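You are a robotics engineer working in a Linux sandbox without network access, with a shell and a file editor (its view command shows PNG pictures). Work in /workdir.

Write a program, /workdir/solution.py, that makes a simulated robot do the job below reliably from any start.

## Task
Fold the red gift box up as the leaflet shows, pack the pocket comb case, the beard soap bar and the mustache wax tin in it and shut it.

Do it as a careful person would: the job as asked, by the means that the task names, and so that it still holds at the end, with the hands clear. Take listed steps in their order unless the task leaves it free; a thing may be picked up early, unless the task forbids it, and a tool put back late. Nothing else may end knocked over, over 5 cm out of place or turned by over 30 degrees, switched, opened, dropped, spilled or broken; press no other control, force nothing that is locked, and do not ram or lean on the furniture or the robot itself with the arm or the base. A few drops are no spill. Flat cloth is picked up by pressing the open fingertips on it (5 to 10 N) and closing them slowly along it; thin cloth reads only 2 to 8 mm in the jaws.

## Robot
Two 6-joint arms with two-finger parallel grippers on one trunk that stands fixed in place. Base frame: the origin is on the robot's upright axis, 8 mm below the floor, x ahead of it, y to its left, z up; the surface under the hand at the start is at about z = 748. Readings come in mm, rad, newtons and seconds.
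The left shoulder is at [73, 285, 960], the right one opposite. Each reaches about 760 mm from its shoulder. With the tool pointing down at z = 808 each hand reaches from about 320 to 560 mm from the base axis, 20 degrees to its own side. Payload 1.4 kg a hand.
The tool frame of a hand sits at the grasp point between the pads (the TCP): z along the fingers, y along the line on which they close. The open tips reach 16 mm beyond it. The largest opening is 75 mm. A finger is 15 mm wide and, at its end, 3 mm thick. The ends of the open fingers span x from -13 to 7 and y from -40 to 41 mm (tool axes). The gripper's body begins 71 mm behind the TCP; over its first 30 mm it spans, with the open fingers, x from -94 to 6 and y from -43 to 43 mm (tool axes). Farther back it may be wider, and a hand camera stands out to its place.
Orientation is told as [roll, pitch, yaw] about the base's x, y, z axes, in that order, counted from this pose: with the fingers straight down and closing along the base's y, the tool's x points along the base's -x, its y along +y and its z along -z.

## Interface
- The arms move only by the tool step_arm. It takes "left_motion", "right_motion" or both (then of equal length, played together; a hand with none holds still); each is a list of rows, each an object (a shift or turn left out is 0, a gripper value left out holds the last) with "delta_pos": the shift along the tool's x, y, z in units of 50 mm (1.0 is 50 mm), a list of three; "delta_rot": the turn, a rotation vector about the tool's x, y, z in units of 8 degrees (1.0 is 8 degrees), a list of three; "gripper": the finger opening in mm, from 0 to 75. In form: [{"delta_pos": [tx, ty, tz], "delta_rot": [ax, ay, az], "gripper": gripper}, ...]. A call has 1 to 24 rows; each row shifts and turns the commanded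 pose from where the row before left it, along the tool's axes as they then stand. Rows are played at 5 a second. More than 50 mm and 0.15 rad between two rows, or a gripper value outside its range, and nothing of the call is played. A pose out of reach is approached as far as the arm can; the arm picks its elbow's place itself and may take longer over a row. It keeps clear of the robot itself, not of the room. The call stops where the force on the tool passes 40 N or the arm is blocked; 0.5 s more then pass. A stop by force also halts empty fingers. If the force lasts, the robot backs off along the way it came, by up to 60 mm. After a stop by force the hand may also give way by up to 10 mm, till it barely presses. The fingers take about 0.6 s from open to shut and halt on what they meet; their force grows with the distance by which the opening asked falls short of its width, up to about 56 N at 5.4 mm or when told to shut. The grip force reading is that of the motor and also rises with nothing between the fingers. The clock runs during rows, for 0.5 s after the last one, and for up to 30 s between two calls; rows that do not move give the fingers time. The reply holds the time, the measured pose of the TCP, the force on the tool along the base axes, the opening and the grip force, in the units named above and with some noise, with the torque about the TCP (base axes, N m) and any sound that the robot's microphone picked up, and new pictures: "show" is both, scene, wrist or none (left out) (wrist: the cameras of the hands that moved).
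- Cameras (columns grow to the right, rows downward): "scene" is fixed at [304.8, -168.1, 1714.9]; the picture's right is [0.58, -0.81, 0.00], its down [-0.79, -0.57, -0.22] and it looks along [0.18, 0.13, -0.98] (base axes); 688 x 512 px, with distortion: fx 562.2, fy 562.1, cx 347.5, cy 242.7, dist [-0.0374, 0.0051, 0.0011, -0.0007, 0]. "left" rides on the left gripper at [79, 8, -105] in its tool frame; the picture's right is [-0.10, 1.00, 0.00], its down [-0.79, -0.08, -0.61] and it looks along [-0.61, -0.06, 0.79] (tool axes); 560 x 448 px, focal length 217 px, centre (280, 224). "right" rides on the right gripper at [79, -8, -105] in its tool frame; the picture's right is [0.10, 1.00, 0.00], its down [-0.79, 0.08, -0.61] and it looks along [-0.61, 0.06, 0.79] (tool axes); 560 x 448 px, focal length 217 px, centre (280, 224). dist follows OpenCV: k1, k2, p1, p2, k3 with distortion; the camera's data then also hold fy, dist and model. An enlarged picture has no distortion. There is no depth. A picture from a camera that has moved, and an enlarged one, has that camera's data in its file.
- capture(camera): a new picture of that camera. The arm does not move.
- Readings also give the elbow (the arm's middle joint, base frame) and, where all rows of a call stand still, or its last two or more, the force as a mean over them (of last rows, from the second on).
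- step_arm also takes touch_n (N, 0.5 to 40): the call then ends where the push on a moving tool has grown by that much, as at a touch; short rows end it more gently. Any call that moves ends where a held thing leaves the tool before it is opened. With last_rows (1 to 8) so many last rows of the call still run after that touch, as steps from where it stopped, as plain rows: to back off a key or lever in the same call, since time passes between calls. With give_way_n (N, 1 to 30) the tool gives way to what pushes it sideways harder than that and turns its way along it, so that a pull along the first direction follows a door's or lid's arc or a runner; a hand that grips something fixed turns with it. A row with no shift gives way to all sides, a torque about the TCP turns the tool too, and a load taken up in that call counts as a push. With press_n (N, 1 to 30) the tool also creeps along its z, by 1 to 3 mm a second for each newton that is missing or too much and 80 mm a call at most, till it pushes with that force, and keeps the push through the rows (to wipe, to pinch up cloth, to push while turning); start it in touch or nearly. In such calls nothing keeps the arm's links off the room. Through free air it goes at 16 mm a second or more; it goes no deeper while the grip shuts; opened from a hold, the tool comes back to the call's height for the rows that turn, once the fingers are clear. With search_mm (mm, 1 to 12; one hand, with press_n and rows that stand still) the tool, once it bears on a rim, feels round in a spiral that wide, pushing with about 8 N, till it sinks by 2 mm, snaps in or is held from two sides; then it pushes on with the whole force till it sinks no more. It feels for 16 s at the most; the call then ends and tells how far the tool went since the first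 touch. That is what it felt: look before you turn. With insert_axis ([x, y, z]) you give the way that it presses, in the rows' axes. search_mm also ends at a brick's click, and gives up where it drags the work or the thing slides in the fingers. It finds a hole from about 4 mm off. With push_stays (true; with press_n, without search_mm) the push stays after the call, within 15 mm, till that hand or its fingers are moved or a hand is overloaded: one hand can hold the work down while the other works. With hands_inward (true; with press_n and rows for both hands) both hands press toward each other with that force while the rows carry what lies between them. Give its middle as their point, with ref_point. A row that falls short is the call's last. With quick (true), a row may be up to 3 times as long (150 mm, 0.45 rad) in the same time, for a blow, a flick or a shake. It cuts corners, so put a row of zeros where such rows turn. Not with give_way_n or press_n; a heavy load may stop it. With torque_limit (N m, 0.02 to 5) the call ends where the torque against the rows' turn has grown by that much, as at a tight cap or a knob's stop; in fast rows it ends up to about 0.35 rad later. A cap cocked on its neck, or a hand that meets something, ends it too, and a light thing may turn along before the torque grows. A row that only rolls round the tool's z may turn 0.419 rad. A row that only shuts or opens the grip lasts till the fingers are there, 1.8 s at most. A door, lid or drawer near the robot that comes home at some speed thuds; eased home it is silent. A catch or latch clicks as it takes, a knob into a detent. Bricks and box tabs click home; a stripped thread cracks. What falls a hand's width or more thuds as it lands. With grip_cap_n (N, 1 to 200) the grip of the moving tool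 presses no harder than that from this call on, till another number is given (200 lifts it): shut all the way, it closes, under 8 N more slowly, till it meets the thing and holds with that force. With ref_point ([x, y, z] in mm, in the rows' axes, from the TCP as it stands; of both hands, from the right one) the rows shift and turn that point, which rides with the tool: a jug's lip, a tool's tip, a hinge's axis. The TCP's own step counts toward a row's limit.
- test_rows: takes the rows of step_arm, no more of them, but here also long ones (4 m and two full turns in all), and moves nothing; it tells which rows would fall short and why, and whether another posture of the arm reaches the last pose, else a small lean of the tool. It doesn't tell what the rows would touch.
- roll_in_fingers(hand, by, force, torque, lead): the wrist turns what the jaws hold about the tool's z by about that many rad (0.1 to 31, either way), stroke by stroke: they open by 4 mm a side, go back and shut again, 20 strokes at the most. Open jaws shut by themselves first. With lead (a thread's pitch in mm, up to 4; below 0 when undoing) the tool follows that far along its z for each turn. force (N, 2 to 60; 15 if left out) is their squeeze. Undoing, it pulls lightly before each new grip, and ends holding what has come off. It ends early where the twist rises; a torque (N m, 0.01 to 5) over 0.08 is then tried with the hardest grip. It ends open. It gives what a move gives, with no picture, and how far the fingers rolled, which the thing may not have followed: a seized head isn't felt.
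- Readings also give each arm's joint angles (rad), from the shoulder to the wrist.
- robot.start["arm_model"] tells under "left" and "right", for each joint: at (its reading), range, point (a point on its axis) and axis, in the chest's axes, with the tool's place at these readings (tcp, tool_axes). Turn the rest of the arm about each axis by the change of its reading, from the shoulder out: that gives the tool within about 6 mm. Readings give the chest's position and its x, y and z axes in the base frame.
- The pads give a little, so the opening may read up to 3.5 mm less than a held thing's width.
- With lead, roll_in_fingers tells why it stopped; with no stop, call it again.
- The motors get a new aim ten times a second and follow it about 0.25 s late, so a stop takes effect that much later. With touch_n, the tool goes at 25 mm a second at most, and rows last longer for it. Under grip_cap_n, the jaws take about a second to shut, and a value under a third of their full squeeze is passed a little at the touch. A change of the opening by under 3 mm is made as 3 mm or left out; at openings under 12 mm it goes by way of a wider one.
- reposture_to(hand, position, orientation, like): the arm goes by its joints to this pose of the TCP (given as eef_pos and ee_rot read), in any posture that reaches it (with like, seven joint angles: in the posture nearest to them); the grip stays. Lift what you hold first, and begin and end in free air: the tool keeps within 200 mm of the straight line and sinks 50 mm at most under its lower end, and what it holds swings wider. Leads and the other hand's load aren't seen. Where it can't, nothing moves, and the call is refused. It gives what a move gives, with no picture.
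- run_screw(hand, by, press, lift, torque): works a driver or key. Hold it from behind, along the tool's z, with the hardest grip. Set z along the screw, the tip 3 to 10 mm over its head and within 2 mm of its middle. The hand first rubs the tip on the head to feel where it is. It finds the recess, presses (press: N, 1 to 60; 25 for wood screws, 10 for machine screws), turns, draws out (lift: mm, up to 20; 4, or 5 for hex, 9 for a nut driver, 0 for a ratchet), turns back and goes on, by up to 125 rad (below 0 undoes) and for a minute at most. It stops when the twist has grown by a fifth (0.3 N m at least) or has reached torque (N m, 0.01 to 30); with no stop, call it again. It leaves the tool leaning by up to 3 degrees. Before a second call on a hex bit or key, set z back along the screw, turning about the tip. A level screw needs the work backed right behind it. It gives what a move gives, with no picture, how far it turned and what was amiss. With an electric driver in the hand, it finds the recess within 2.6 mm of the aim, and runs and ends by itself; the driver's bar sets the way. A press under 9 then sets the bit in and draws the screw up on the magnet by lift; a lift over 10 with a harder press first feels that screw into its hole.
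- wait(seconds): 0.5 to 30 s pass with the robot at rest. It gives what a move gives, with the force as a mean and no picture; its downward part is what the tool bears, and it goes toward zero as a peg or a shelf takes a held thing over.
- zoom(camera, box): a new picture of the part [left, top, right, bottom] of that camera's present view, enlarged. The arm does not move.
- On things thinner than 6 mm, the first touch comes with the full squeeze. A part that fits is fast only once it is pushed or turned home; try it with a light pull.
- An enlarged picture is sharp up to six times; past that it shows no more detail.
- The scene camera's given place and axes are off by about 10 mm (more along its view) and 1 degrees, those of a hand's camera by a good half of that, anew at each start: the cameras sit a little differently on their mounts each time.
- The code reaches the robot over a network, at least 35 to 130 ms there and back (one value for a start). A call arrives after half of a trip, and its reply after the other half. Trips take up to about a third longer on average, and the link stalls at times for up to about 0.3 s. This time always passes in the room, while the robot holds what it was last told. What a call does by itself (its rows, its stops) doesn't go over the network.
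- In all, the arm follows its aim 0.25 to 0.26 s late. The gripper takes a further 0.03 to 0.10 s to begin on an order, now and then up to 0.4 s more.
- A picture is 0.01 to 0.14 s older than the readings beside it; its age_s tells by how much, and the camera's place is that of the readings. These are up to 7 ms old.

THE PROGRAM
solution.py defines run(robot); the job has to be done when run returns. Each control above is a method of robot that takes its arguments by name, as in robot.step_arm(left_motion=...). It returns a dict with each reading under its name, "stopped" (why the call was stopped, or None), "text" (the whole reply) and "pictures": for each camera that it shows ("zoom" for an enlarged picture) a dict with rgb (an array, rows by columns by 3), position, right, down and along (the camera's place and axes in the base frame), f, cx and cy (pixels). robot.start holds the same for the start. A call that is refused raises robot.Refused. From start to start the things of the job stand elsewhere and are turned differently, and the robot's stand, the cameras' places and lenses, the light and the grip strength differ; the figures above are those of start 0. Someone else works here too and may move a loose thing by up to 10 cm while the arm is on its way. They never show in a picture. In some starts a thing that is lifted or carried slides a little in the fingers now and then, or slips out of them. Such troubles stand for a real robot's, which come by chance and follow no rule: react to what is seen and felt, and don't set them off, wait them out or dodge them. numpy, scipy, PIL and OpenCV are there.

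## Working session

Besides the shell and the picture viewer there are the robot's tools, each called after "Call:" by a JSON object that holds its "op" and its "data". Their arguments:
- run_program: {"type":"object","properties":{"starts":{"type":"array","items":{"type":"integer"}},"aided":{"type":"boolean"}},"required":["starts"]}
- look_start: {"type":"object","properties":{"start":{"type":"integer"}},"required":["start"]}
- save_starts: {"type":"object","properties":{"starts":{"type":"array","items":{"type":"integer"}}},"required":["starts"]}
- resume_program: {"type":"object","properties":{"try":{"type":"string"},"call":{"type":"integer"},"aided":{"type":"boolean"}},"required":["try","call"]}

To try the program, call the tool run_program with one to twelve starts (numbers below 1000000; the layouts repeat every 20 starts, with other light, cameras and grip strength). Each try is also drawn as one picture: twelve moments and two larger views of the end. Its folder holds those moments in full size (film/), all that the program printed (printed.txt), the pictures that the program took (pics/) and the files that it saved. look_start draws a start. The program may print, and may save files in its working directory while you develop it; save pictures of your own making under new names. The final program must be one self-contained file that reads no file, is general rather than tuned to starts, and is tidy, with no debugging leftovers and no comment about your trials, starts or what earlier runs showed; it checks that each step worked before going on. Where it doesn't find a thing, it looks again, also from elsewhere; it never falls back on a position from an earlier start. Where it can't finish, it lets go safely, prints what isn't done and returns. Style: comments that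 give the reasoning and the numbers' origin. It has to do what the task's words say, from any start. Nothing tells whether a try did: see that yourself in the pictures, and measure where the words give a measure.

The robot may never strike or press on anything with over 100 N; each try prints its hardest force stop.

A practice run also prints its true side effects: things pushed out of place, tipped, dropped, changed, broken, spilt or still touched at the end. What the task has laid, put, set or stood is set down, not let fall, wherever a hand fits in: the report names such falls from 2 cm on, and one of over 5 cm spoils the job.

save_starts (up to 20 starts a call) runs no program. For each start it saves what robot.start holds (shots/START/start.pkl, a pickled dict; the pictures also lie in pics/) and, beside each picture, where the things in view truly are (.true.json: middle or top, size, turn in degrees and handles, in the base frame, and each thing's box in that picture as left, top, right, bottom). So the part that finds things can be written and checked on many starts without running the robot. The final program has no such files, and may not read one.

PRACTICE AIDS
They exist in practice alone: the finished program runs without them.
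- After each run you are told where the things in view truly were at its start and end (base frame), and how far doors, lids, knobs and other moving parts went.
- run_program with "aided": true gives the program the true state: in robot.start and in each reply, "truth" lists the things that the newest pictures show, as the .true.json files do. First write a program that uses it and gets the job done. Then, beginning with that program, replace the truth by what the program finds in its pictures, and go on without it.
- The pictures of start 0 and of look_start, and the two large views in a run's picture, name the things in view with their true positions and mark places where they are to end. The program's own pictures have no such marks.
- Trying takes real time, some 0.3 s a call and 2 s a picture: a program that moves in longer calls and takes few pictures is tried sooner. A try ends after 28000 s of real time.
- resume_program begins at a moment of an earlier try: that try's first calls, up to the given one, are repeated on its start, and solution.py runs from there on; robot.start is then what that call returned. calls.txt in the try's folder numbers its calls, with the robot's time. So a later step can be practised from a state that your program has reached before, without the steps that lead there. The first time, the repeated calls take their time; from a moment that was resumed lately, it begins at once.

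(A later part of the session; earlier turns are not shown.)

Call:
{"op": "run_program", "data": {"starts": [20,23,25,27,28,31,35,36], "aided": true}}

```text
start 20: the program ran to its end; ended at 388 s after 321 calls; force stops 0; side effects: none; picture: runs/107_start20/film.png
truly, at the start (base frame, mm): red gift box middle [396.0, -114.0, 738.0], turned -63.0 degrees; pocket comb case middle [626.0, -272.0, 745.0], turned -112.0 degrees; red gift box inside top [400.0, -112.0, 739.0], turned -63.0 degrees; beard soap bar middle [349.0, -385.0, 747.0], turned 56.0 degrees; mustache wax tin middle [573.0, 156.0, 746.0], turned 122.0 degrees; red gift box left inner wall middle [316.0, 47.0, 738.0], turned to 0.0 degrees (shut 90.0, open 0.0); red gift box left wall top middle [330.0, 19.0, 738.0], turned to 0.0 degrees (shut 90.0, open 0.0); red gift box left front ear middle [272.0, -52.0, 738.0], turned to -0.0 degrees (shut 90.0, open 0.0); red gift box left outer wall middle [344.0, -9.0, 738.0], turned to -0.0 degrees (shut 90.0, open 0.0); red gift box right front ear middle [371.0, -250.0, 738.0], turned to -0.0 degrees (shut 90.0, open 0.0); red gift box front wall middle [320.0, -152.0, 738.0], turned to 0.0 degrees (shut 90.0, open 0.0); red gift box left back ear middle [421.0, 22.0, 738.0], turned to 0.0 degrees (shut 90.0, open 0.0); red gift box right outer wall middle [448.0, -219.0, 738.0], turned to -0.0 degrees (shut 90.0, open 0.0); red gift box right wall top middle [462.0, -247.0, 738.0], turned to 0.0 degrees (shut 90.0, open 0.0); red gift box right inner wall middle [476.0, -274.0, 738.0], turned to 0.0 degrees (shut 90.0, open 0.0); red gift box back wall middle [472.0, -76.0, 738.0], turned to -0.0 degrees (shut 90.0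, open 0.0)
truly, at the end (base frame, mm): red gift box middle [396.0, -114.0, 738.0], turned -63.0 degrees; pocket comb case middle [459.0, -385.0, 745.0], turned -142.0 degrees; red gift box inside top [400.0, -112.0, 739.0], turned -63.0 degrees; beard soap bar middle [349.0, -385.0, 747.0], turned 56.0 degrees; mustache wax tin middle [576.0, 157.0, 746.0], turned 123.0 degrees; red gift box left inner wall middle [316.0, 47.0, 738.0], turned to 0.0 degrees (shut 90.0, open 0.0); red gift box left wall top middle [330.0, 19.0, 738.0], turned to 0.0 degrees (shut 90.0, open 0.0); red gift box right front ear middle [371.0, -250.0, 738.0], turned to -0.0 degrees (shut 90.0, open 0.0); red gift box left back ear middle [421.0, 22.0, 738.0], turned to 0.0 degrees (shut 90.0, open 0.0); red gift box left outer wall middle [344.0, -9.0, 738.0], turned to -0.0 degrees (shut 90.0, open 0.0); red gift box left lid wing middle [503.0, 53.0, 738.0], turned to 0.0 degrees (shut 90.0, open 0.0); red gift box right inner wall middle [476.0, -274.0, 738.0], turned to 0.0 degrees (shut 90.0, open 0.0); red gift box left front ear middle [272.0, -52.0, 738.0], turned to -0.0 degrees (shut 90.0, open 0.0); red gift box right wall top middle [462.0, -247.0, 738.0], turned to 0.0 degrees (shut 90.0, open 0.0); red gift box front wall middle [320.0, -152.0, 738.0], turned to 0.0 degrees (shut 90.0, open 0.0); red gift box right outer wall middle [448.0, -219.0, 738.0], turned to -0.0 degrees (shut 90.0, open 0.0)
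truly, parts that move: red gift box left inner wall turns from 90 (shut) to 0 (open) degrees: 0 at the start, 0 to 0 on the way, 0 at the end; red gift box left wall top turns from 90 (shut) to 0 (open) degrees: 0 at the start, 0 to 0 on the way, 0 at the end; red gift box left front ear turns from 90 (shut) to 0 (open) degrees: -0 at the start, -0 to -0 on the way, -0 at the end; red gift box left outer wall turns from 90 (shut) to 0 (open) degrees: -0 at the start, -0 to -0 on the way, -0 at the end; red gift box right front ear turns from 90 (shut) to 0 (open) degrees: -0 at the start, -0 to -0 on the way, -0 at the end; red gift box front wall turns from 90 (shut) to 0 (open) degrees: 0 at the start, 0 to 0 on the way, 0 at the end; red gift box left back ear turns from 90 (shut) to 0 (open) degrees: 0 at the start, 0 to 0 on the way, 0 at the end; red gift box right outer wall turns from 90 (shut) to 0 (open) degrees: -0 at the start, -0 to -0 on the way, -0 at the end

start 23: the program ran to its end; ended at 2051 s after 1219 calls; force stops 0; side effects: none; picture: runs/107_start23/film.png
truly, at the start (base frame, mm): red gift box middle [444.0, 45.0, 737.0], turned 85.0 degrees; pocket comb case middle [342.0, -272.0, 744.0], turned 20.0 degrees; red gift box inside top [440.0, 46.0, 738.0], turned 85.0 degrees; beard soap bar middle [234.0, -167.0, 746.0], turned -73.0 degrees; mustache wax tin middle [283.0, 230.0, 745.0], turned 34.0 degrees; red gift box left back ear middle [351.0, -57.0, 737.0], turned to 0.0 degrees (shut 90.0, open 0.0); red gift box left lid wing middle [265.0, -41.0, 737.0], turned to 0.0 degrees (shut 90.0, open 0.0); red gift box left inner wall middle [428.0, -134.0, 737.0], turned to 0.0 degrees (shut 90.0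, open 0.0); red gift box left wall top middle [430.0, -103.0, 737.0], turned to 0.0 degrees (shut 90.0, open 0.0); red gift box left outer wall middle [433.0, -72.0, 737.0], turned to -0.0 degrees (shut 90.0, open 0.0); red gift box lid middle [276.0, 61.0, 737.0], turned to -0.0 degrees (shut 90.0, open 0.0); red gift box tuck flap middle [195.0, 68.0, 737.0], turned to -0.0 degrees (shut 90.0, open 0.0); red gift box right lid wing middle [283.0, 162.0, 737.0], turned to 0.0 degrees (shut 90.0, open 0.0); red gift box back wall middle [359.0, 53.0, 737.0], turned to -0.0 degrees (shut 90.0, open 0.0); red gift box right back ear middle [371.0, 163.0, 737.0], turned to 0.0 degrees (shut 90.0, open 0.0); red gift box left front ear middle [517.0, -73.0, 737.0], turned to -0.0 degrees (shut 90.0, open 0.0)
truly, at the end (base frame, mm): red gift box middle [374.0, 0.0, 737.0], turned -88.0 degrees; red gift box inside top [378.0, 0.0, 738.0], turned -88.0 degrees; mustache wax tin middle [346.0, 53.0, 760.0], turned 79.0 degrees; red gift box right wall top middle [377.0, -86.0, 795.0], turned to 94.6 degrees (shut 90.0, open 0.0); red gift box left wall top middle [372.0, 86.0, 795.0], turned to 96.7 degrees (shut 90.0, open 0.0); red gift box right front ear middle [346.0, -87.0, 765.0], turned to 89.5 degrees (shut 90.0, open 0.0); red gift box left front ear middle [340.0, 85.0, 765.0], turned to 89.5 degrees (shut 90.0, open 0.0); red gift box right outer wall middle [377.0, -88.0, 766.0], turned to 89.6 degrees (shut 90.0, open 0.0); red gift box left outer wall middle [371.0, 88.0, 766.0], turned to 89.6 degrees (shut 90.0, open 0.0); red gift box right lid wing middle [376.0, -79.0, 771.0], turned to 92.4 degrees (shut 90.0, open 0.0); red gift box right inner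 wall middle [377.0, -83.0, 766.0], turned to 84.7 degrees (shut 90.0, open 0.0); red gift box left inner wall middle [372.0, 84.0, 766.0], turned to 83.7 degrees (shut 90.0, open 0.0); red gift box right back ear middle [408.0, -85.0, 764.0], turned to 89.5 degrees (shut 90.0, open 0.0); red gift box left back ear middle [402.0, 87.0, 764.0], turned to 89.5 degrees (shut 90.0, open 0.0); red gift box lid middle [374.0, 0.0, 793.0], turned to 91.0 degrees (shut 90.0, open 0.0); red gift box front wall middle [318.0, -2.0, 766.0], turned to 89.3 degrees (shut 90.0, open 0.0)
truly, parts that move: red gift box left back ear turns from 90 (shut) to 0 (open) degrees: 0 at the start, -19.8 to 156 on the way, 89.5 at the end; red gift box left lid wing turns from 90 (shut) to 0 (open) degrees: 0 at the start, 0 to 159.8 on the way, 87.8 at the end; red gift box left inner wall turns from 90 (shut) to 0 (open) degrees: 0 at the start, 0 to 110 on the way, 83.7 at the end; red gift box left wall top turns from 90 (shut) to 0 (open) degrees: 0 at the start, -0.3 to 103.5 on the way, 96.7 at the end; red gift box left outer wall turns from 90 (shut) to 0 (open) degrees: -0 at the start, -0 to 90.6 on the way, 89.6 at the end; red gift box lid turns from 90 (shut) to 0 (open) degrees: -0 at the start, -1.4 to 91 on the way, 91 at the end; red gift box tuck flap turns from 90 (shut) to 0 (open) degrees: -0 at the start, -0.9 to 125.8 on the way, 88.6 at the end; red gift box right lid wing turns from 90 (shut) to 0 (open) degrees: 0 at the start, -27.3 to 156.2 on the way, 92.4 at the end

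start 25: the program ran to its end; ended at 854 s after 529 calls; force stops 0; side effects: none; picture: runs/107_start25/film.png
truly, at the start (base frame, mm): red gift box middle [305.0, -30.0, 733.0], turned -110.0 degrees; pocket comb case middle [344.0, -309.0, 740.0], turned -39.0 degrees; red gift box inside top [309.0, -31.0, 734.0], turned -110.0 degrees; beard soap bar middle [491.0, -230.0, 741.0], turned -38.0 degrees; mustache wax tin middle [349.0, 317.0, 741.0], turned 9.0 degrees; red gift box left front ear middle [264.0, 102.0, 733.0], turned to -0.0 degrees (shut 90.0, open 0.0); red gift box left outer wall middle [345.0, 81.0, 733.0], turned to -0.0 degrees (shut 90.0, open 0.0); red gift box front wall middle [226.0, -2.0, 733.0], turned to 0.0 degrees (shut 90.0, open 0.0); red gift box left wall top middle [355.0, 110.0, 733.0], turned to 0.0 degrees (shut 90.0, open 0.0); red gift box left inner wall middle [366.0, 139.0, 733.0], turned to 0.0 degrees (shut 90.0, open 0.0); red gift box right wall top middle [255.0, -170.0, 733.0], turned to 0.0 degrees (shut 90.0, open 0.0); red gift box right inner wall middle [245.0, -199.0, 733.0], turned to 0.0 degrees (shut 90.0, open 0.0); red gift box right outer wall middle [266.0, -141.0, 733.0], turned to -0.0 degrees (shut 90.0, open 0.0); red gift box right back ear middle [347.0, -162.0, 733.0], turned to 0.0 degrees (shut 90.0, open 0.0); red gift box left back ear middle [421.0, 46.0, 733.0], turned to 0.0 degrees (shut 90.0, open 0.0); red gift box right front ear middle [190.0, -106.0, 733.0], turned to -0.0 degrees (shut 90.0, open 0.0)
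truly, at the end (base frame, mm): red gift box middle [389.0, -3.0, 733.0], turned -92.0 degrees; pocket comb case middle [416.0, -368.0, 740.0], turned -8.0 degrees; red gift box inside top [393.0, -4.0, 734.0], turned -92.0 degrees; beard soap bar middle [396.0, -448.0, 741.0], turned -9.0 degrees; mustache wax tin middle [406.0, 353.0, 741.0], turned 9.0 degrees; red gift box right inner wall middle [383.0, -183.0, 733.0], turned to 0.2 degrees (shut 90.0, open 0.0); red gift box left inner wall middle [395.0, 176.0, 733.0], turned to 0.2 degrees (shut 90.0, open 0.0); red gift box left front ear middle [330.0, 108.0, 760.0], turned to -15.1 degrees (shut 90.0, open 0.0); red gift box right wall top middle [385.0, -152.0, 733.0], turned to -0.2 degrees (shut 90.0, open 0.0); red gift box left wall top middle [394.0, 145.0, 733.0], turned to -0.2 degrees (shut 90.0, open 0.0); red gift box right front ear middle [355.0, -87.0, 760.0], turned to 92.1 degrees (shut 90.0, open 0.0); red gift box right outer wall middle [386.0, -121.0, 733.0], turned to 0.0 degrees (shut 90.0, open 0.0); red gift box left outer wall middle [393.0, 114.0, 733.0], turned to 0.0 degrees (shut 90.0, open 0.0); red gift box left back ear middle [448.0, 89.0, 768.0], turned to 69.5 degrees (shut 90.0, open 0.0); red gift box right back ear middle [441.0, -89.0, 769.0], turned to 94.1 degrees (shut 90.0, open 0.0); red gift box left lid wing middle [521.0, 94.0, 821.0], turned to 0.0 degrees (shut 90.0, open 0.0)
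truly, parts that move: red gift box left front ear turns from 90 (shut) to 0 (open) degrees: -0 at the start, -32.4 to 1.1 on the way, -15.1 at the end; red gift box left outer wall turns from 90 (shut) to 0 (open) degrees: -0 at the start, -0 to 3 on the way, 0 at the end; red gift box front wall turns from 90 (shut) to 0 (open) degrees: 0 at the start, 0 to 154.1 on the way, 89.5 at the end; red gift box left wall top turns from 90 (shut) to 0 (open) degrees: 0 at the start, -0.3 to 0 on the way, -0.2 at the end; red gift box left inner wall turns from 90 (shut) to 0 (open) degrees: 0 at the start, 0 to 0.4 on the way, 0.2 at the end; red gift box right wall top turns from 90 (shut) to 0 (open) degrees: 0 at the start, -0.2 to 1.2 on the way, -0.2 at the end; red gift box right inner wall turns from 90 (shut) to 0 (open) degrees: 0 at the start, 0 to 1.2 on the way, 0.2 at the end; red gift box right outer wall turns from 90 (shut) to 0 (open) degrees: -0 at the start, -0.3 to 0.1 on the way, 0 at the end

start 27: the program ran to its end; ended at 911 s after 534 calls; force stops 0; side effects: none; picture: runs/107_start27/film.png
truly, at the start (base frame, mm): red gift box middle [339.0, 69.0, 736.0], turned -112.0 degrees; pocket comb case middle [513.0, -251.0, 743.0], turned -8.0 degrees; red gift box inside top [342.0, 67.0, 737.0], turned -112.0 degrees; beard soap bar middle [342.0, -277.0, 744.0], turned -62.0 degrees; mustache wax tin middle [469.0, 218.0, 745.0], turned -138.0 degrees; red gift box right inner wall middle [270.0, -98.0, 736.0], turned to -0.0 degrees (shut 90.0, open 0.0); red gift box right back ear middle [374.0, -65.0, 736.0], turned to 0.0 degrees (shut 90.0, open 0.0); red gift box right wall top middle [282.0, -69.0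, 736.0], turned to -0.0 degrees (shut 90.0, open 0.0); red gift box front wall middle [260.0, 101.0, 736.0], turned to -0.0 degrees (shut 90.0, open 0.0); red gift box right lid wing middle [458.0, -90.0, 736.0], turned to 0.0 degrees (shut 90.0, open 0.0); red gift box right outer wall middle [294.0, -40.0, 736.0], turned to -0.0 degrees (shut 90.0, open 0.0); red gift box left front ear middle [304.0, 203.0, 736.0], turned to -0.0 degrees (shut 90.0, open 0.0); red gift box left outer wall middle [383.0, 177.0, 736.0], turned to -0.0 degrees (shut 90.0, open 0.0); red gift box left wall top middle [395.0, 206.0, 736.0], turned to 0.0 degrees (shut 90.0, open 0.0); red gift box back wall middle [417.0, 36.0, 736.0], turned to 0.0 degrees (shut 90.0, open 0.0); red gift box left back ear middle [458.0, 139.0, 736.0], turned to 0.0 degrees (shut 90.0, open 0.0)
truly, at the end (base frame, mm): red gift box middle [388.0, -2.0, 736.0], turned -92.0 degrees; pocket comb case middle [520.0, -389.0, 743.0], turned -68.0 degrees; red gift box inside top [392.0, -2.0, 737.0], turned -92.0 degrees; beard soap bar middle [420.0, -365.0, 744.0], turned -62.0 degrees; mustache wax tin middle [422.0, 358.0, 744.0], turned -138.0 degrees; red gift box right inner wall middle [383.0, -182.0, 736.0], turned to 0.2 degrees (shut 90.0, open 0.0); red gift box left inner wall middle [392.0, 177.0, 736.0], turned to 0.1 degrees (shut 90.0, open 0.0); red gift box left front ear middle [327.0, 109.0, 763.0], turned to -16.6 degrees (shut 90.0, open 0.0); red gift box right wall top middle [384.0, -151.0, 736.0], turned to -0.2 degrees (shut 90.0, open 0.0); red gift box left wall top middle [392.0, 147.0, 736.0], turned to -0.2 degrees (shut 90.0, open 0.0); red gift box right front ear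 middle [353.0, -86.0, 764.0], turned to 93.0 degrees (shut 90.0, open 0.0); red gift box right outer wall middle [384.0, -120.0, 736.0], turned to 0.0 degrees (shut 90.0, open 0.0); red gift box left outer wall middle [391.0, 115.0, 736.0], turned to 0.0 degrees (shut 90.0, open 0.0); red gift box left lid wing middle [497.0, 97.0, 838.0], turned to 0.0 degrees (shut 90.0, open 0.0); red gift box right lid wing middle [501.0, -105.0, 834.0], turned to -26.8 degrees (shut 90.0, open 0.0); red gift box left back ear middle [438.0, 92.0, 771.0], turned to 66.6 degrees (shut 90.0, open 0.0)
truly, parts that move: red gift box right inner wall turns from 90 (shut) to 0 (open) degrees: -0 at the start, -0 to 1.3 on the way, 0.2 at the end; red gift box right back ear turns from 90 (shut) to 0 (open) degrees: 0 at the start, -38.7 to 159.1 on the way, 94.2 at the end; red gift box right wall top turns from 90 (shut) to 0 (open) degrees: -0 at the start, -0.2 to 1.3 on the way, -0.2 at the end; red gift box front wall turns from 90 (shut) to 0 (open) degrees: -0 at the start, -0 to 154.8 on the way, 88.5 at the end; red gift box right lid wing turns from 90 (shut) to 0 (open) degrees: 0 at the start, -30.3 to 0.4 on the way, -26.8 at the end; red gift box right outer wall turns from 90 (shut) to 0 (open) degrees: -0 at the start, -0.3 to -0 on the way, 0 at the end; red gift box left front ear turns from 90 (shut) to 0 (open) degrees: -0 at the start, -35.5 to 0.5 on the way, -16.6 at the end; red gift box left outer wall turns from 90 (shut) to 0 (open) degrees: -0 at the start, -0 to 2.2 on the way, 0 at the end

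start 28: the program ran to its end; ended at 799 s after 448 calls; force stops 0; side effects: none; picture: runs/107_start28/film.png
truly, at the start (base frame, mm): red gift box middle [429.0, -61.0, 736.0], turned -110.0 degrees; pocket comb case middle [557.0, -470.0, 743.0], turned -111.0 degrees; red gift box inside top [433.0, -62.0, 737.0], turned -110.0 degrees; beard soap bar middle [263.0, -482.0, 745.0], turned 108.0 degrees; mustache wax tin middle [470.0, 219.0, 744.0], turned 149.0 degrees; red gift box right inner wall middle [369.0, -230.0, 736.0], turned to 0.0 degrees (shut 90.0, open 0.0); red gift box right wall top middle [379.0, -201.0, 736.0], turned to 0.0 degrees (shut 90.0, open 0.0); red gift box right front ear middle [313.0, -137.0, 736.0], turned to -0.0 degrees (shut 90.0, open 0.0); red gift box right outer wall middle [390.0, -172.0, 736.0], turned to -0.0 degrees (shut 90.0, open 0.0); red gift box right back ear middle [470.0, -193.0, 736.0], turned to 0.0 degrees (shut 90.0, open 0.0); red gift box left inner wall middle [489.0, 108.0, 736.0], turned to 0.0 degrees (shut 90.0, open 0.0); red gift box front wall middle [349.0, -33.0, 736.0], turned to 0.0 degrees (shut 90.0, open 0.0); red gift box right lid wing middle [555.0, -214.0, 736.0], turned to 0.0 degrees (shut 90.0, open 0.0); red gift box left front ear middle [387.0, 71.0, 736.0], turned to -0.0 degrees (shut 90.0, open 0.0); red gift box left wall top middle [479.0, 79.0, 736.0], turned to 0.0 degrees (shut 90.0, open 0.0); red gift box back wall middle [509.0, -90.0, 736.0], turned to -0.0 degrees (shut 90.0, open 0.0)
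truly, at the end (base frame, mm): red gift box middle [389.0, 0.0, 736.0], turned -90.0 degrees; pocket comb case middle [557.0, -470.0, 743.0], turned -111.0 degrees; red gift box inside top [393.0, 0.0, 737.0], turned -90.0 degrees; beard soap bar middle [263.0, -482.0, 745.0], turned 108.0 degrees; mustache wax tin middle [422.0, 357.0, 744.0], turned 149.0 degrees; red gift box right inner wall middle [388.0, -180.0, 736.0], turned to 0.1 degrees (shut 90.0, open 0.0); red gift box left inner wall middle [390.0, 179.0, 736.0], turned to 0.2 degrees (shut 90.0, open 0.0); red gift box left front ear middle [325.0, 109.0, 764.0], turned to -18.7 degrees (shut 90.0, open 0.0); red gift box right wall top middle [388.0, -149.0, 736.0], turned to -0.1 degrees (shut 90.0, open 0.0); red gift box left wall top middle [389.0, 149.0, 736.0], turned to -0.2 degrees (shut 90.0, open 0.0); red gift box right front ear middle [356.0, -85.0, 765.0], turned to 92.3 degrees (shut 90.0, open 0.0); red gift box right outer wall middle [388.0, -118.0, 736.0], turned to 0.0 degrees (shut 90.0, open 0.0); red gift box left outer wall middle [389.0, 117.0, 736.0], turned to 0.0 degrees (shut 90.0, open 0.0); red gift box left back ear middle [445.0, 91.0, 773.0], turned to 77.7 degrees (shut 90.0, open 0.0); red gift box right back ear middle [443.0, -84.0, 773.0], turned to 94.6 degrees (shut 90.0, open 0.0); red gift box left lid wing middle [520.0, 101.0, 823.0], turned to 0.0 degrees (shut 90.0, open 0.0)
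truly, parts that move: red gift box right inner wall turns from 90 (shut) to 0 (open) degrees: 0 at the start, 0 to 1.3 on the way, 0.1 at the end; red gift box right wall top turns from 90 (shut) to 0 (open) degrees: 0 at the start, -0.1 to 1.3 on the way, -0.1 at the end; red gift box right front ear turns from 90 (shut) to 0 (open) degrees: -0 at the start, -40.2 to 156.1 on the way, 92.3 at the end; red gift box right outer wall turns from 90 (shut) to 0 (open) degrees: -0 at the start, -0.4 to -0 on the way, 0 at the end; red gift box right back ear turns from 90 (shut) to 0 (open) degrees: 0 at the start, -27.6 to 159.8 on the way, 94.6 at the end; red gift box left inner wall turns from 90 (shut) to 0 (open) degrees: 0 at the start, 0 to 0.3 on the way, 0.2 at the end; red gift box front wall turns from 90 (shut) to 0 (open) degrees: 0 at the start, 0 to 155.5 on the way, 88.3 at the end; red gift box right lid wing turns from 90 (shut) to 0 (open) degrees: 0 at the start, -24.2 to 0 on the way, -24.1 at the end

start 31: the program ran to its end; ended at 685 s after 404 calls; force stops 0; side effects: gift box right inner is still touched; picture: runs/107_start31/film.png
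truly, at the start (base frame, mm): red gift box middle [309.0, -145.0, 734.0], turned -131.0 degrees; pocket comb case middle [465.0, -308.0, 743.0], turned -64.0 degrees; red gift box inside top [312.0, -147.0, 735.0], turned -131.0 degrees; beard soap bar middle [317.0, -315.0, 744.0], turned 86.0 degrees; mustache wax tin middle [392.0, 194.0, 742.0], turned 111.0 degrees; red gift box right back ear middle [299.0, -283.0, 734.0], turned to -0.0 degrees (shut 90.0, open 0.0); red gift box right lid wing middle [371.0, -333.0, 734.0], turned to -0.0 degrees (shut 90.0, open 0.0); red gift box right inner wall middle [191.0, -280.0, 734.0], turned to 0.0 degrees (shut 90.0, open 0.0); red gift box right wall top middle [211.0, -257.0, 734.0], turned to 0.0 degrees (shut 90.0, open 0.0); red gift box left front ear middle [319.0, -6.0, 734.0], turned to -0.0 degrees (shut 90.0, open 0.0); red gift box right outer wall middle [232.0, -233.0, 734.0], turned to 0.0 degrees (shut 90.0, open 0.0); red gift box front wall middle [245.0, -89.0, 734.0], turned to 0.0 degrees (shut 90.0, open 0.0); red gift box lid middle [436.0, -255.0, 734.0], turned to 0.0 degrees (shut 90.0, open 0.0); red gift box back wall middle [373.0, -200.0, 734.0], turned to -0.0 degrees (shut 90.0, open 0.0); red gift box left outer wall middle [386.0, -56.0, 734.0], turned to -0.0 degrees (shut 90.0, open 0.0); red gift box left wall top middle [407.0, -32.0, 734.0], turned to -0.0 degrees (shut 90.0, open 0.0)
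truly, at the end (base frame, mm): red gift box middle [309.0, -21.0, 734.0], turned -64.0 degrees; pocket comb case middle [445.0, -433.0, 741.0], turned -4.0 degrees; red gift box inside top [312.0, -19.0, 735.0], turned -64.0 degrees; mustache wax tin middle [415.0, 367.0, 742.0], turned 142.0 degrees; red gift box right inner wall middle [388.0, -182.0, 734.0], turned to 0.3 degrees (shut 90.0, open 0.0); red gift box right wall top middle [374.0, -154.0, 734.0], turned to -0.2 degrees (shut 90.0, open 0.0); red gift box right outer wall middle [360.0, -126.0, 734.0], turned to -0.0 degrees (shut 90.0, open 0.0); red gift box right front ear middle [287.0, -155.0, 750.0], turned to 0.4 degrees (shut 90.0, open 0.0); red gift box right back ear middle [424.0, -87.0, 755.0], turned to -1.4 degrees (shut 90.0, open 0.0); red gift box left inner wall middle [229.0, 140.0, 735.0], turned to 1.2 degrees (shut 90.0, open 0.0); red gift box right lid wing middle [469.0, -55.0, 823.0], turned to 0.0 degrees (shut 90.0, open 0.0); red gift box left lid wing middle [385.0, 128.0, 818.0], turned to -21.2 degrees (shut 90.0, open 0.0); red gift box left back ear middle [321.0, 107.0, 760.0], turned to 17.6 degrees (shut 90.0, open 0.0); red gift box left wall top middle [243.0, 113.0, 734.0], turned to 1.2 degrees (shut 90.0, open 0.0); red gift box front wall middle [237.0, -56.0, 751.0], turned to 35.5 degrees (shut 90.0, open 0.0); red gift box back wall middle [375.0, 12.0, 756.0], turned to 50.5 degrees (shut 90.0, open 0.0)
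truly, parts that move: red gift box right back ear turns from 90 (shut) to 0 (open) degrees: -0 at the start, -1.4 to -0 on the way, -1.4 at the end; red gift box right lid wing turns from 90 (shut) to 0 (open) degrees: -0 at the start, -0 to -0 on the way, 0 at the end; red gift box right inner wall turns from 90 (shut) to 0 (open) degrees: 0 at the start, 0 to 0.5 on the way, 0.3 at the end; red gift box right wall top turns from 90 (shut) to 0 (open) degrees: 0 at the start, -0.3 to 0.7 on the way, -0.2 at the end; red gift box left front ear turns from 90 (shut) to 0 (open) degrees: -0 at the start, -1.6 to 65.8 on the way, 9.7 at the end; red gift box right outer wall turns from 90 (shut) to 0 (open) degrees: 0 at the start, 0 to 2.8 on the way, -0 at the end; red gift box front wall turns from 90 (shut) to 0 (open) degrees: 0 at the start, 0 to 68.4 on the way, 35.5 at the end; red gift box lid turns from 90 (shut) to 0 (open) degrees: 0 at the start, -0.9 to 0.6 on the way, 0.6 at the end

start 35: the program ran to its end; ended at 1819 s after 1099 calls; force stops 0; side effects: none; picture: runs/107_start35/film.png
truly, at the start (base frame, mm): red gift box middle [421.0, 48.0, 747.0], turned 8.0 degrees; pocket comb case middle [533.0, -148.0, 754.0], turned 154.0 degrees; red gift box inside top [420.0, 52.0, 748.0], turned 8.0 degrees; beard soap bar middle [408.0, -253.0, 755.0], turned -169.0 degrees; mustache wax tin middle [220.0, 203.0, 755.0], turned 91.0 degrees; red gift box left back ear middle [300.0, 115.0, 747.0], turned to 0.0 degrees (shut 90.0, open 0.0); red gift box left outer wall middle [304.0, 32.0, 747.0], turned to -0.0 degrees (shut 90.0, open 0.0); red gift box left lid wing middle [296.0, 203.0, 747.0], turned to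 0.0 degrees (shut 90.0, open 0.0); red gift box left wall top middle [273.0, 27.0, 747.0], turned to 0.0 degrees (shut 90.0, open 0.0); red gift box back wall middle [409.0, 132.0, 747.0], turned to -0.0 degrees (shut 90.0, open 0.0); red gift box left inner wall middle [243.0, 23.0, 747.0], turned to 0.0 degrees (shut 90.0, open 0.0); red gift box lid middle [397.0, 215.0, 747.0], turned to -0.0 degrees (shut 90.0, open 0.0); red gift box left front ear middle [323.0, -50.0, 747.0], turned to -0.0 degrees (shut 90.0, open 0.0); red gift box tuck flap middle [386.0, 295.0, 747.0], turned to -0.0 degrees (shut 90.0, open 0.0); red gift box front wall middle [433.0, -36.0, 747.0], turned to 0.0 degrees (shut 90.0, open 0.0); red gift box right back ear middle [519.0, 146.0, 747.0], turned to 0.0 degrees (shut 90.0, open 0.0)
truly, at the end (base frame, mm): red gift box middle [377.0, -5.0, 747.0], turned -91.0 degrees; pocket comb case middle [412.0, -8.0, 756.0], turned -94.0 degrees; red gift box inside top [381.0, -5.0, 748.0], turned -91.0 degrees; red gift box left wall top middle [379.0, 81.0, 805.0], turned to 96.3 degrees (shut 90.0, open 0.0); red gift box right wall top middle [375.0, -91.0, 805.0], turned to 95.6 degrees (shut 90.0, open 0.0); red gift box right front ear middle [344.0, -90.0, 775.0], turned to 89.5 degrees (shut 90.0, open 0.0); red gift box left outer wall middle [379.0, 84.0, 776.0], turned to 89.6 degrees (shut 90.0, open 0.0); red gift box right outer wall middle [375.0, -93.0, 776.0], turned to 89.6 degrees (shut 90.0, open 0.0); red gift box left inner wall middle [379.0, 79.0, 776.0], turned to 84.0 degrees (shut 90.0, open 0.0); red gift box right lid wing middle [375.0, -84.0, 781.0], turned to 92.7 degrees (shut 90.0, open 0.0);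 red gift box left lid wing middle [378.0, 73.0, 781.0], turned to 96.3 degrees (shut 90.0, open 0.0); red gift box right back ear middle [406.0, -92.0, 774.0], turned to 89.5 degrees (shut 90.0, open 0.0); red gift box left back ear middle [409.0, 81.0, 774.0], turned to 89.7 degrees (shut 90.0, open 0.0); red gift box lid middle [377.0, -5.0, 803.0], turned to 91.0 degrees (shut 90.0, open 0.0); red gift box front wall middle [321.0, -4.0, 775.0], turned to 89.3 degrees (shut 90.0, open 0.0); red gift box tuck flap middle [323.0, -4.0, 775.0], turned to 88.6 degrees (shut 90.0, open 0.0)
truly, parts that move: red gift box left back ear turns from 90 (shut) to 0 (open) degrees: 0 at the start, -34.4 to 159.1 on the way, 89.7 at the end; red gift box left outer wall turns from 90 (shut) to 0 (open) degrees: -0 at the start, -0 to 90.5 on the way, 89.6 at the end; red gift box left lid wing turns from 90 (shut) to 0 (open) degrees: 0 at the start, 0 to 162.5 on the way, 96.3 at the end; red gift box left wall top turns from 90 (shut) to 0 (open) degrees: 0 at the start, -0.4 to 103 on the way, 96.3 at the end; red gift box back wall turns from 90 (shut) to 0 (open) degrees: -0 at the start, -0 to 154.3 on the way, 91.2 at the end; red gift box left inner wall turns from 90 (shut) to 0 (open) degrees: 0 at the start, -0.4 to 109.7 on the way, 84 at the end; red gift box lid turns from 90 (shut) to 0 (open) degrees: -0 at the start, -1.6 to 91 on the way, 91 at the end; red gift box left front ear turns from 90 (shut) to 0 (open) degrees: -0 at the start, -27.5 to 157.6 on the way, 89.6 at the end

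start 36: the program ran to its end; ended at 825 s after 478 calls; force stops 0; side effects: none; picture: runs/107_start36/film.png
truly, at the start (base frame, mm): red gift box middle [409.0, -161.0, 742.0], turned -93.0 degrees; pocket comb case middle [537.0, -378.0, 749.0], turned -38.0 degrees; red gift box inside top [413.0, -161.0, 743.0], turned -93.0 degrees; beard soap bar middle [374.0, -323.0, 753.0], turned -62.0 degrees; mustache wax tin middle [380.0, 244.0, 750.0], turned -89.0 degrees; red gift box right front ear middle [320.0, -266.0, 742.0], turned to -0.0 degrees (shut 90.0, open 0.0); red gift box front wall middle [325.0, -156.0, 742.0], turned to 0.0 degrees (shut 90.0, open 0.0); red gift box right outer wall middle [403.0, -278.0, 742.0], turned to -0.0 degrees (shut 90.0, open 0.0); red gift box left front ear middle [332.0, -46.0, 742.0], turned to -0.0 degrees (shut 90.0, open 0.0); red gift box right wall top middle [401.0, -309.0, 742.0], turned to 0.0 degrees (shut 90.0, open 0.0); red gift box right inner wall middle [399.0, -340.0, 742.0], turned to 0.0 degrees (shut 90.0, open 0.0); red gift box left inner wall middle [419.0, 19.0, 742.0], turned to 0.0 degrees (shut 90.0, open 0.0); red gift box left wall top middle [417.0, -12.0, 742.0], turned to 0.0 degrees (shut 90.0, open 0.0); red gift box left outer wall middle [416.0, -43.0, 742.0], turned to -0.0 degrees (shut 90.0, open 0.0); red gift box right back ear middle [486.0, -275.0, 742.0], turned to -0.0 degrees (shut 90.0, open 0.0); red gift box back wall middle [494.0, -165.0, 742.0], turned to -0.0 degrees (shut 90.0, open 0.0)
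truly, at the end (base frame, mm): red gift box middle [387.0, 4.0, 742.0], turned -89.0 degrees; pocket comb case middle [537.0, -378.0, 749.0], turned -38.0 degrees; red gift box inside top [391.0, 4.0, 743.0], turned -89.0 degrees; beard soap bar middle [404.0, -435.0, 751.0], turned -1.0 degrees; mustache wax tin middle [414.0, 363.0, 750.0], turned -58.0 degrees; red gift box right inner wall middle [391.0, -175.0, 742.0], turned to 0.1 degrees (shut 90.0, open 0.0); red gift box left inner wall middle [383.0, 184.0, 742.0], turned to 0.2 degrees (shut 90.0, open 0.0); red gift box left front ear middle [323.0, 113.0, 769.0], turned to -13.2 degrees (shut 90.0, open 0.0); red gift box right wall top middle [390.0, -145.0, 742.0], turned to -0.1 degrees (shut 90.0, open 0.0); red gift box left wall top middle [384.0, 153.0, 742.0], turned to -0.2 degrees (shut 90.0, open 0.0); red gift box right front ear middle [358.0, -81.0, 770.0], turned to 92.6 degrees (shut 90.0, open 0.0); red gift box right outer wall middle [390.0, -113.0, 742.0], turned to 0.0 degrees (shut 90.0, open 0.0); red gift box left outer wall middle [385.0, 122.0, 742.0], turned to 0.0 degrees (shut 90.0, open 0.0); red gift box left back ear middle [440.0, 97.0, 778.0], turned to 75.6 degrees (shut 90.0, open 0.0); red gift box right back ear middle [444.0, -79.0, 779.0], turned to 92.6 degrees (shut 90.0, open 0.0); red gift box left lid wing middle [514.0, 109.0, 830.0], turned to 0.0 degrees (shut 90.0, open 0.0)
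truly, parts that move: red gift box right front ear turns from 90 (shut) to 0 (open) degrees: -0 at the start, -30.6 to 156.5 on the way, 92.6 at the end; red gift box front wall turns from 90 (shut) to 0 (open) degrees: 0 at the start, 0 to 153.2 on the way, 89.7 at the end; red gift box right outer wall turns from 90 (shut) to 0 (open) degrees: -0 at the start, -0.3 to -0 on the way, 0 at the end; red gift box left front ear turns from 90 (shut) to 0 (open) degrees: -0 at the start, -28.2 to 0.6 on the way, -13.2 at the end; red gift box right wall top turns from 90 (shut) to 0 (open) degrees: 0 at the start, -0.1 to 1.3 on the way, -0.1 at the end; red gift box right inner wall turns from 90 (shut) to 0 (open) degrees: 0 at the start, 0 to 1.3 on the way, 0.1 at the end; red gift box left inner wall turns from 90 (shut) to 0 (open) degrees: 0 at the start, 0 to 0.4 on the way, 0.2 at the end; red gift box left wall top turns from 90 (shut) to 0 (open) degrees: 0 at the start, -0.3 to 0.6 on the way, -0.2 at the end
```

```bash
cd /workdir/runs; for s in 20 25 27 28 31 36; do echo "== $s"; grep -v '^--' 107_start$s/o.txt | cut -c1-150 | tr '\n' ';' | sed 's/  */ /g'; echo; done
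```

```text
== 20
cal 36 box [ 392.6 -109.5 739.3] -63 gauge [-3.2 4.5 2.3] leaflet None; find err comb case [-3.6 5.4]; find err soap bar [-0.3 6.9]; find err comb case [-3.6 5.4];move the comb case aside: the comb case had to be drawn within reach;78 put_aside c; find err comb case [-2.6 6.7];110 put_aside c; find err comb case [-1.6 6.7];move the wax tin aside: there is no room for the wax tin;146 put_aside w;move the wax tin aside: there is no room for the wax tin;176 put_aside w;move the wax tin aside: there is no room for the wax tin;208 put_aside w;move the wax tin aside: there is no room for the wax tin;242 put_aside w;move the wax tin aside: there is no room for the wax tin;276 put_aside w;move the wax tin aside: there is no room for the wax tin;310 put_aside w;FAILED 321 Failure('could not move the wax tin aside') ['clear_table:1827', 'until:1787'];real 414 s;
== 25
cal 36 box [303.3 -26.3 732.4] -109 gauge [-2. 3.6 0.4] leaflet [597.7 16.4 -88. ];74 put_aside w;104 put_aside c;135 put_aside s;154 drag;183 pop_ear r b Rbe=35;211 raise_wall r b b=39 Rbe=36;233 flatten_ear r b Rbe=13;254 drag mv[ 0 -15 -1];281 drag;313 pop_ear r f Rfe=37;341 raise_wall r f f=39 Rfe=37;364 flatten_ear r f Rfe=13;383 stand_back r b=89 Lbe=-8 Rbe=-3 Rw=-29;408 stand_front r f=90 Lfe=-15 Rfe=-4;434 fold_back_ear r Rbe=94;461 fold_front_ear r Rfe=94;484 fold_back_ear l b=66 Lbe=71;504 fold_back_ear l b=59 Lbe=71;529 fold_back_ear l b=53 Lbe=71;FAILED 529 Failure('could not fold the left back_ear') ['fold_ears:1863', 'bend:1799', 'until:1787'];real 1168 s;
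== 27
cal 36 box [335.4 69.9 736. ] -112 gauge [-3.5 1.4 1. ] leaflet [661.9 90.4 -95.7];78 put_aside s;108 put_aside c;140 put_aside w;159 drag mv[-8 0 -2];189 pop_ear r b Rbe=37;212 raise_wall r b b=35 Rbe=38;231 flatten_ear r b Rbe=14;257 drag mv[-3 -6 -1];287 pop_ear r f Rfe=38;311 raise_wall r f f=39 Rfe=38;331 flatten_ear r f Rfe=11;351 stand_back r mv[ -3 -26 -7] b=78 Rbe=10 Rw=-27;371 stand_back r b=93 Lbe=-16 Rbe=-7;397 drag mv[ 0 -3 -1];418 stand_front r f=91 Lfe=-1(-17) Rfe=-6;444 fold_back_ear r b=86 Lfe=-1(-17) Rbe=95;469 fold_front_ear r Lfe=0(-17) Rfe=94;489 fold_back_ear l b=68 Lbe=68 Lfe=0(-17);511 fold_back_ear l Lbe=68 Lfe=0(-17);534 fold_back_ear l Lbe=68 Lfe=0(-17);FAILED 534 Failure('could not fold the left back_ear') ['fold_ears:1863', 'bend:1799', 'until:1787'];real 1223 s;
== 28
cal 36 box [421.3 -61.5 738.4] -110 gauge [-7.8 -0.5 3.4] leaflet [ 691.9 -178.1 -102.6]; find err comb case [-4.5 4.3]; find err soap bar [-2.4 5. ];65 put_aside w;83 drag mv[ 1 7 -3];94 drag;123 pop_ear r b Rbe=36;149 raise_wall r b b=27 Rbe=38;180 raise_wall r b b=37 Rbe=38;197 flatten_ear r b Rbe=11;218 drag mv[ 0 -6 0];245 pop_ear r f Rfe=34;267 raise_wall r f f=38 Rfe=34;286 flatten_ear r f Rfe=10;306 stand_back r b=91 Lbe=-12 Rbe=-3 Rw=-26;328 stand_front r err[ 0.3 2.8 -0.3] f=91 Lfe=-18 Rfe=-10;350 fold_back_ear r err[ 0.4 2.5 -0.2] b=83 Rbe=95;378 fold_front_ear r err[ 0.5 2.4 -0.5] Rfe=94;401 fold_back_ear l err[ 0.5 2. -0.3] b=67 Lbe=79;422 fold_back_ear l b=61 Lbe=79;448 fold_back_ear l b=52 Lbe=78;FAILED 448 Failure('could not fold the left back_ear') ['fold_ears:1863', 'bend:1799', 'until:1787'];real 1096 s;
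== 31
cal 36 box [ 306.3 -149.3 735. ] -132 gauge [-2.6 -4.9 2. ] leaflet [ 579.3 -168.5 -98.3];70 put_aside s;97 put_aside c;123 put_aside w; find err wax tin [-0.8 -5.3];140 drag mv[ 3 8 -7];155 drag mv[ 5 3 -1];188 pop_ear l b Lbe=34;212 raise_wall l b b=40 Lbe=37;237 flatten_ear l b Lbe=12;259 drag mv[ 1 -12 0];286 drag;313 pop_ear l f Lfe=37;339 raise_wall l f f=39 Lfe=37;360 flatten_ear l f Lfe=10;377 stand_back l mv[ 8 -42 12] b=47 Lbe=19 Lw=-21;396 stand_back l mv[ 9 -41 12] b=51 Lbe=18; !! 403 stand_back:11 left hand out of reach, approached as far as the arm can: row 2 (row 2: the arm would meet the robot's body; short by 13.0 mm a;fold the back: a pose was out of reach; !! 404 back_off:7 left hand out of reach, approached as far as the arm can: row 9 (row 9: the arm would meet the robot's body; short by 8.0 mm and 0;FAILED 404 Trouble('a pose was out of reach') ['stand_long_walls:1856', 'bend:1799', 'until:1792', 'back_off:1779', 'go:1972', 'go:1014', 'play:349'];real 947 s;
== 36
cal 36 box [ 405.3 -166.1 743.3] -94 gauge [-3.6 -5.4 2.3] leaflet [734.3 -89.7 -87.3];76 put_aside s;108 put_aside w; find err wax tin [ 0.7 -5.1];126 drag mv[12 6 0];141 drag mv[6 0 0];169 pop_ear r b Rbe=36;198 raise_wall r b b=35 Rbe=37;219 flatten_ear r b Rbe=11;246 drag mv[ 0 -3 0];274 pop_ear r f Rfe=37;299 raise_wall r f f=37 Rfe=37;320 flatten_ear r f Rfe=14;337 stand_back r b=90 Lbe=-12 Rbe=-3 Rw=-25;363 stand_front r err[ 1.1 2.2 -0.1] f=90 Lfe=-13 Rfe=-4;388 fold_back_ear r b=83 Rbe=93;412 fold_front_ear r err[ 1. 2. -0.2] Rfe=93;433 fold_back_ear l b=66 Lbe=77;457 fold_back_ear l b=59 Lbe=77;478 fold_back_ear l b=52 Lbe=77;FAILED 478 Failure('could not fold the left back_ear') ['fold_ears:1863', 'bend:1799', 'until:1787'];real 1127 s;
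```

```bash
cd /workdir/runs; for s in 23 35; do echo "== $s"; grep -v '^--' 107_start$s/o.txt | cut -c1-150 | tr '\n' ';' | sed 's/  */ /g'; echo; done
```

```text
== 23
cal 36 box [448.8 41.3 735.7] 84 gauge [ 4.8 -3.7 -0.3] leaflet [581.4 71.4 -88. ];73 put_aside c;101 put_aside w;move the soap bar aside: the soap bar had to be drawn within reach;119 put_aside s;142 put_aside s;160 drag mv[ 9 -8 6];175 drag mv[ 2 -4 6];186 drag mv[15 -3 12];197 drag mv[16 0 10];208 drag mv[11 3 6];222 drag mv[6 3 2];249 pop_ear r b Rbe=36;275 raise_wall r b b=36 Rbe=37;296 flatten_ear r b Rbe=12;319 drag mv[ 5 -25 1];346 drag;378 pop_ear r f Rfe=37;404 raise_wall r f f=38 Rfe=37;426 flatten_ear r f Rfe=13;445 stand_back r mv[ 0 -8 -2] b=88 Lbe=-7 Rbe=-4 Rw=-28;469 stand_front r f=90 Lfe=-13 Rfe=-3;491 fold_back_ear r b=79 Rbe=94;516 fold_front_ear r Rfe=94;541 fold_back_ear l Lbe=94;565 fold_front_ear l Lfe=94;596 pop_side l Li=20(1) Lt=-11(0);632 pop_side l Li=24(0) Lt=-16(0);661 pop_side l Li=21(1) Lt=-13(1);685 pop_side l Li=24(14) Lt=8(16);711 raise_side l Li=31(15) Lo=47 Lt=8(23);738 crease_ridge l Li=12 Lo=53 Lt=48;762 crease_ridge l Li=8(16) Lo=54 Lt=53; !! 792 roll_side:28 heard: click, click;808 roll_side l Lbe=101 Li=98(85) Lo=91 Lt=90(96);844 pop_side r Ri=-6(25) Rt=40(7);866 raise_side r Ri=-12(34) Ro=46 Rt=52(8);893 crease_ridge r Ri=38 Ro=52 Rt=49; !! 922 bear_down:1 heard: click, click;929 roll_side r Rfe=90 Ri=82 Ro=92 Rt=103(95);973 pack c sh0.72; in comb [ 0 35 -178]; !! 1010 let_go:4 stopped in row 6 (right hand): the arm was blocked (forearm on something outside);pack the soap bar: stopped in row 6 (right hand): the arm was blocked (forearm on something outside); the commanded pose is now the measured one;1016 pack s mv[ 0 10 2]; in soap [ -7 4 -179];1055 pack w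 mv[1 7 1]; in wax [-57 -27 88];1081 drag mv[ 1 -7 0];1099 fold_wing l sh0.72 Lw=95;1117 fold_wing r sh0.67 Rw=96;1151 fold_tuck r mv[0 8 1] sh0.70 Rw=90 tk=74;1179 lower_lid r mv[ 0 -3 0] sh0.69 l=51 tk=69;1205 tuck_in r l=71 tk=107;1219 press_lid r mv[ 0 -3 1] l=90;DONE;real 2644 s;
== 35
cal 36 box [416.8 50.3 747.5] 8 gauge [-4.2 2.3 1.5] leaflet [645.8 88.8 -84.6];74 put_aside s;move the wax tin aside: the wax tin had to be drawn within reach;92 put_aside w mv[ 13 1 -11];123 put_aside w;155 put_aside c;172 drag mv[16 12 9];183 drag mv[9 0 3];195 drag mv[6 2 2];228 pop_ear r b Rbe=35;252 raise_wall r b b=38 Rbe=37;277 flatten_ear r b Rbe=12;304 drag mv[ 3 -4 0];335 pop_ear r f Rfe=38;359 raise_wall r f f=38 Rfe=38;384 flatten_ear r f Rfe=13;402 stand_back r b=92 Lbe=-16 Rbe=-6;424 stand_front r mv[0 3 0] f=90 Lfe=-12 Rfe=-4;445 fold_back_ear r b=86 Rbe=92;469 fold_front_ear r Rfe=93;492 fold_back_ear l Lbe=95;520 fold_front_ear l Lfe=95;556 pop_side l Li=9 Lt=29;582 raise_side l Li=34(11) Lo=44 Lt=10(32);613 crease_ridge l Li=4(11) Lo=53 Lt=59; !! 642 roll_side:28 heard: click, click;658 roll_side l Li=94(84) Lo=90 Lt=94;691 pop_side r Ri=-15(10) Rt=48(21);714 raise_side r Ri=23(11) Ro=47 Rt=18(33);745 crease_ridge r Rbe=84(91) Rfe=83(93) Ri=24(11) Ro=53 Rt=42(56); !! 774 roll_side:28 heard: click, click;790 roll_side r sh0.68 Ri=90(84) Ro=91 Rt=94; !! 811 pack:7 stopped in row 11 (right hand): the held thing left the tool;pack the comb case: stopped in row 11 (right hand): the held thing left the tool; the commanded pose is now the measured one;817 pack c sh0.70;860 pack c sh0.70; in comb [ 2 32 176]; !! 891 let_go:4 stopped in row 6 (right hand): the arm was blocked (forearm on something outside);pack the soap bar: stopped in row 6 (right hand): the arm was blocked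 (forearm on something outside); the commanded pose is now the measured one;897 pack s mv[ 1 11 3]; find err soap bar [4.8 4.6]; in soap [ -5 23 179];934 pack w mv[-3 14 -5]; in wax [-34 -25 93];962 drag mv[ 0 -6 -1] sh0.70;980 fold_wing l sh0.69 Lw=98;998 fold_wing r sh0.66 Rw=92;1032 fold_tuck r sh0.65 tk=76;1059 lower_lid r sh0.68 Lw=107(96) l=55(50) tk=67;1087 tuck_in r l=71 tk=106;1099 press_lid r sh0.71 l=91;DONE;real 2358 s;
```

```bash
cd /workdir/runs; for s in 25 36 35; do echo == $s; grep "fold_back_ear:" 107_start$s/trace.txt | head -12 | grep -v ":11 " | cut -c1-130 | sed 's/fold_back_ear//; s/  */ /g'; done
```

```text
== 25
424 :12 R[121.4 80.5 11.9] g0 F[ 0 1 -1] 
425 :13 R[91.6 14.4 10.5] g0 F[1 0 1] Rbe=87
426 :14 R[47.3 39.3 10.9] g0 F[1 0 1] b=82 Rbe=159
427 :15 
428 :18 R[156.2 11.8 28.4] g0 F[-1 0 -2] Rbe=94
474 :12 L[120.3 84.2 13.4] g0 F[ 1 2 -1] 
475 :13 L[89.7 11.6 10.6] g0 F[0 0 0] b=76 Lbe=83
476 :14 L[48.4 34.3 9.5] g0 F[ 1 -2 1] b=50 Lbe=119
477 :15 
478 :18 L[154.5 11.1 29.4] g0 F[-1 0 -2] b=64 Lbe=70
== 36
378 :12 R[121.1 82. 15.7] g0 F[ 0 -1 1] box[-1.1 -2.2 0.1]
379 :13 R[90.5 13.7 11.3] g0 F[1 1 0] box[-1.1 -2.2 0.1] Rbe=89
380 :14 R[46.9 37.3 13.4] g0 F[ 1 -1 0] box[-1.2 -2.2 0.1] b=82 Rbe=156
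381 :15 box[-1.2 -2.2 0.1]
382 :18 R[155.8 12. 28.8] g0 F[ 0 0 -2] box[-1.1 -2.2 0.1] Rbe=93
423 :12 L[118. 85.9 13.3] g0 F[ 1 -1 -1] box[-1. -2. 0.2]
424 :13 L[90.5 13.2 9.6] g0 F[1 1 1] box[-1. -2. 0.2] b=79 Lbe=83
425 :14 L[46.6 35.7 8.6] g0 F[ 1 -1 2] box[-0.9 -2. 0.3] b=51 Lbe=129
426 :15 box[-0.9 -2. 0.3]
427 :18 L[154.7 12.4 28. ] g0 F[-1 -1 -1] box[-1. -2. 0.2] b=65 Lbe=76
== 35
435 :12 R[121.2 82.1 13.5] g0 F[ 0 1 -1] box[ 0.2 -1.5 0.1]
436 :13 R[91. 13.7 12.9] g0 F[1 1 1] box[ 0.2 -1.6 0.1] Rbe=87
437 :14 R[47.7 35. 10.8] g0 F[ 0 -1 1] b=85 Rbe=154
438 :15 
439 :18 R[154.6 10.4 29.1] g0 F[-1 0 0] box[ 0.2 -1.6 0.1] Rbe=91
482 :12 L[114.2 90.9 14. ] g0 F[0 2 0] 
483 :13 L[90.2 12.1 10.5] g0 F[1 1 2] Lbe=89
484 :14 L[47. 38.4 13. ] g0 F[1 0 2] b=83 Lbe=159
485 :15 
486 :18 L[154. 12.2 30.4] g0 F[ 0 1 -3] Lbe=94 l=-0.6
```

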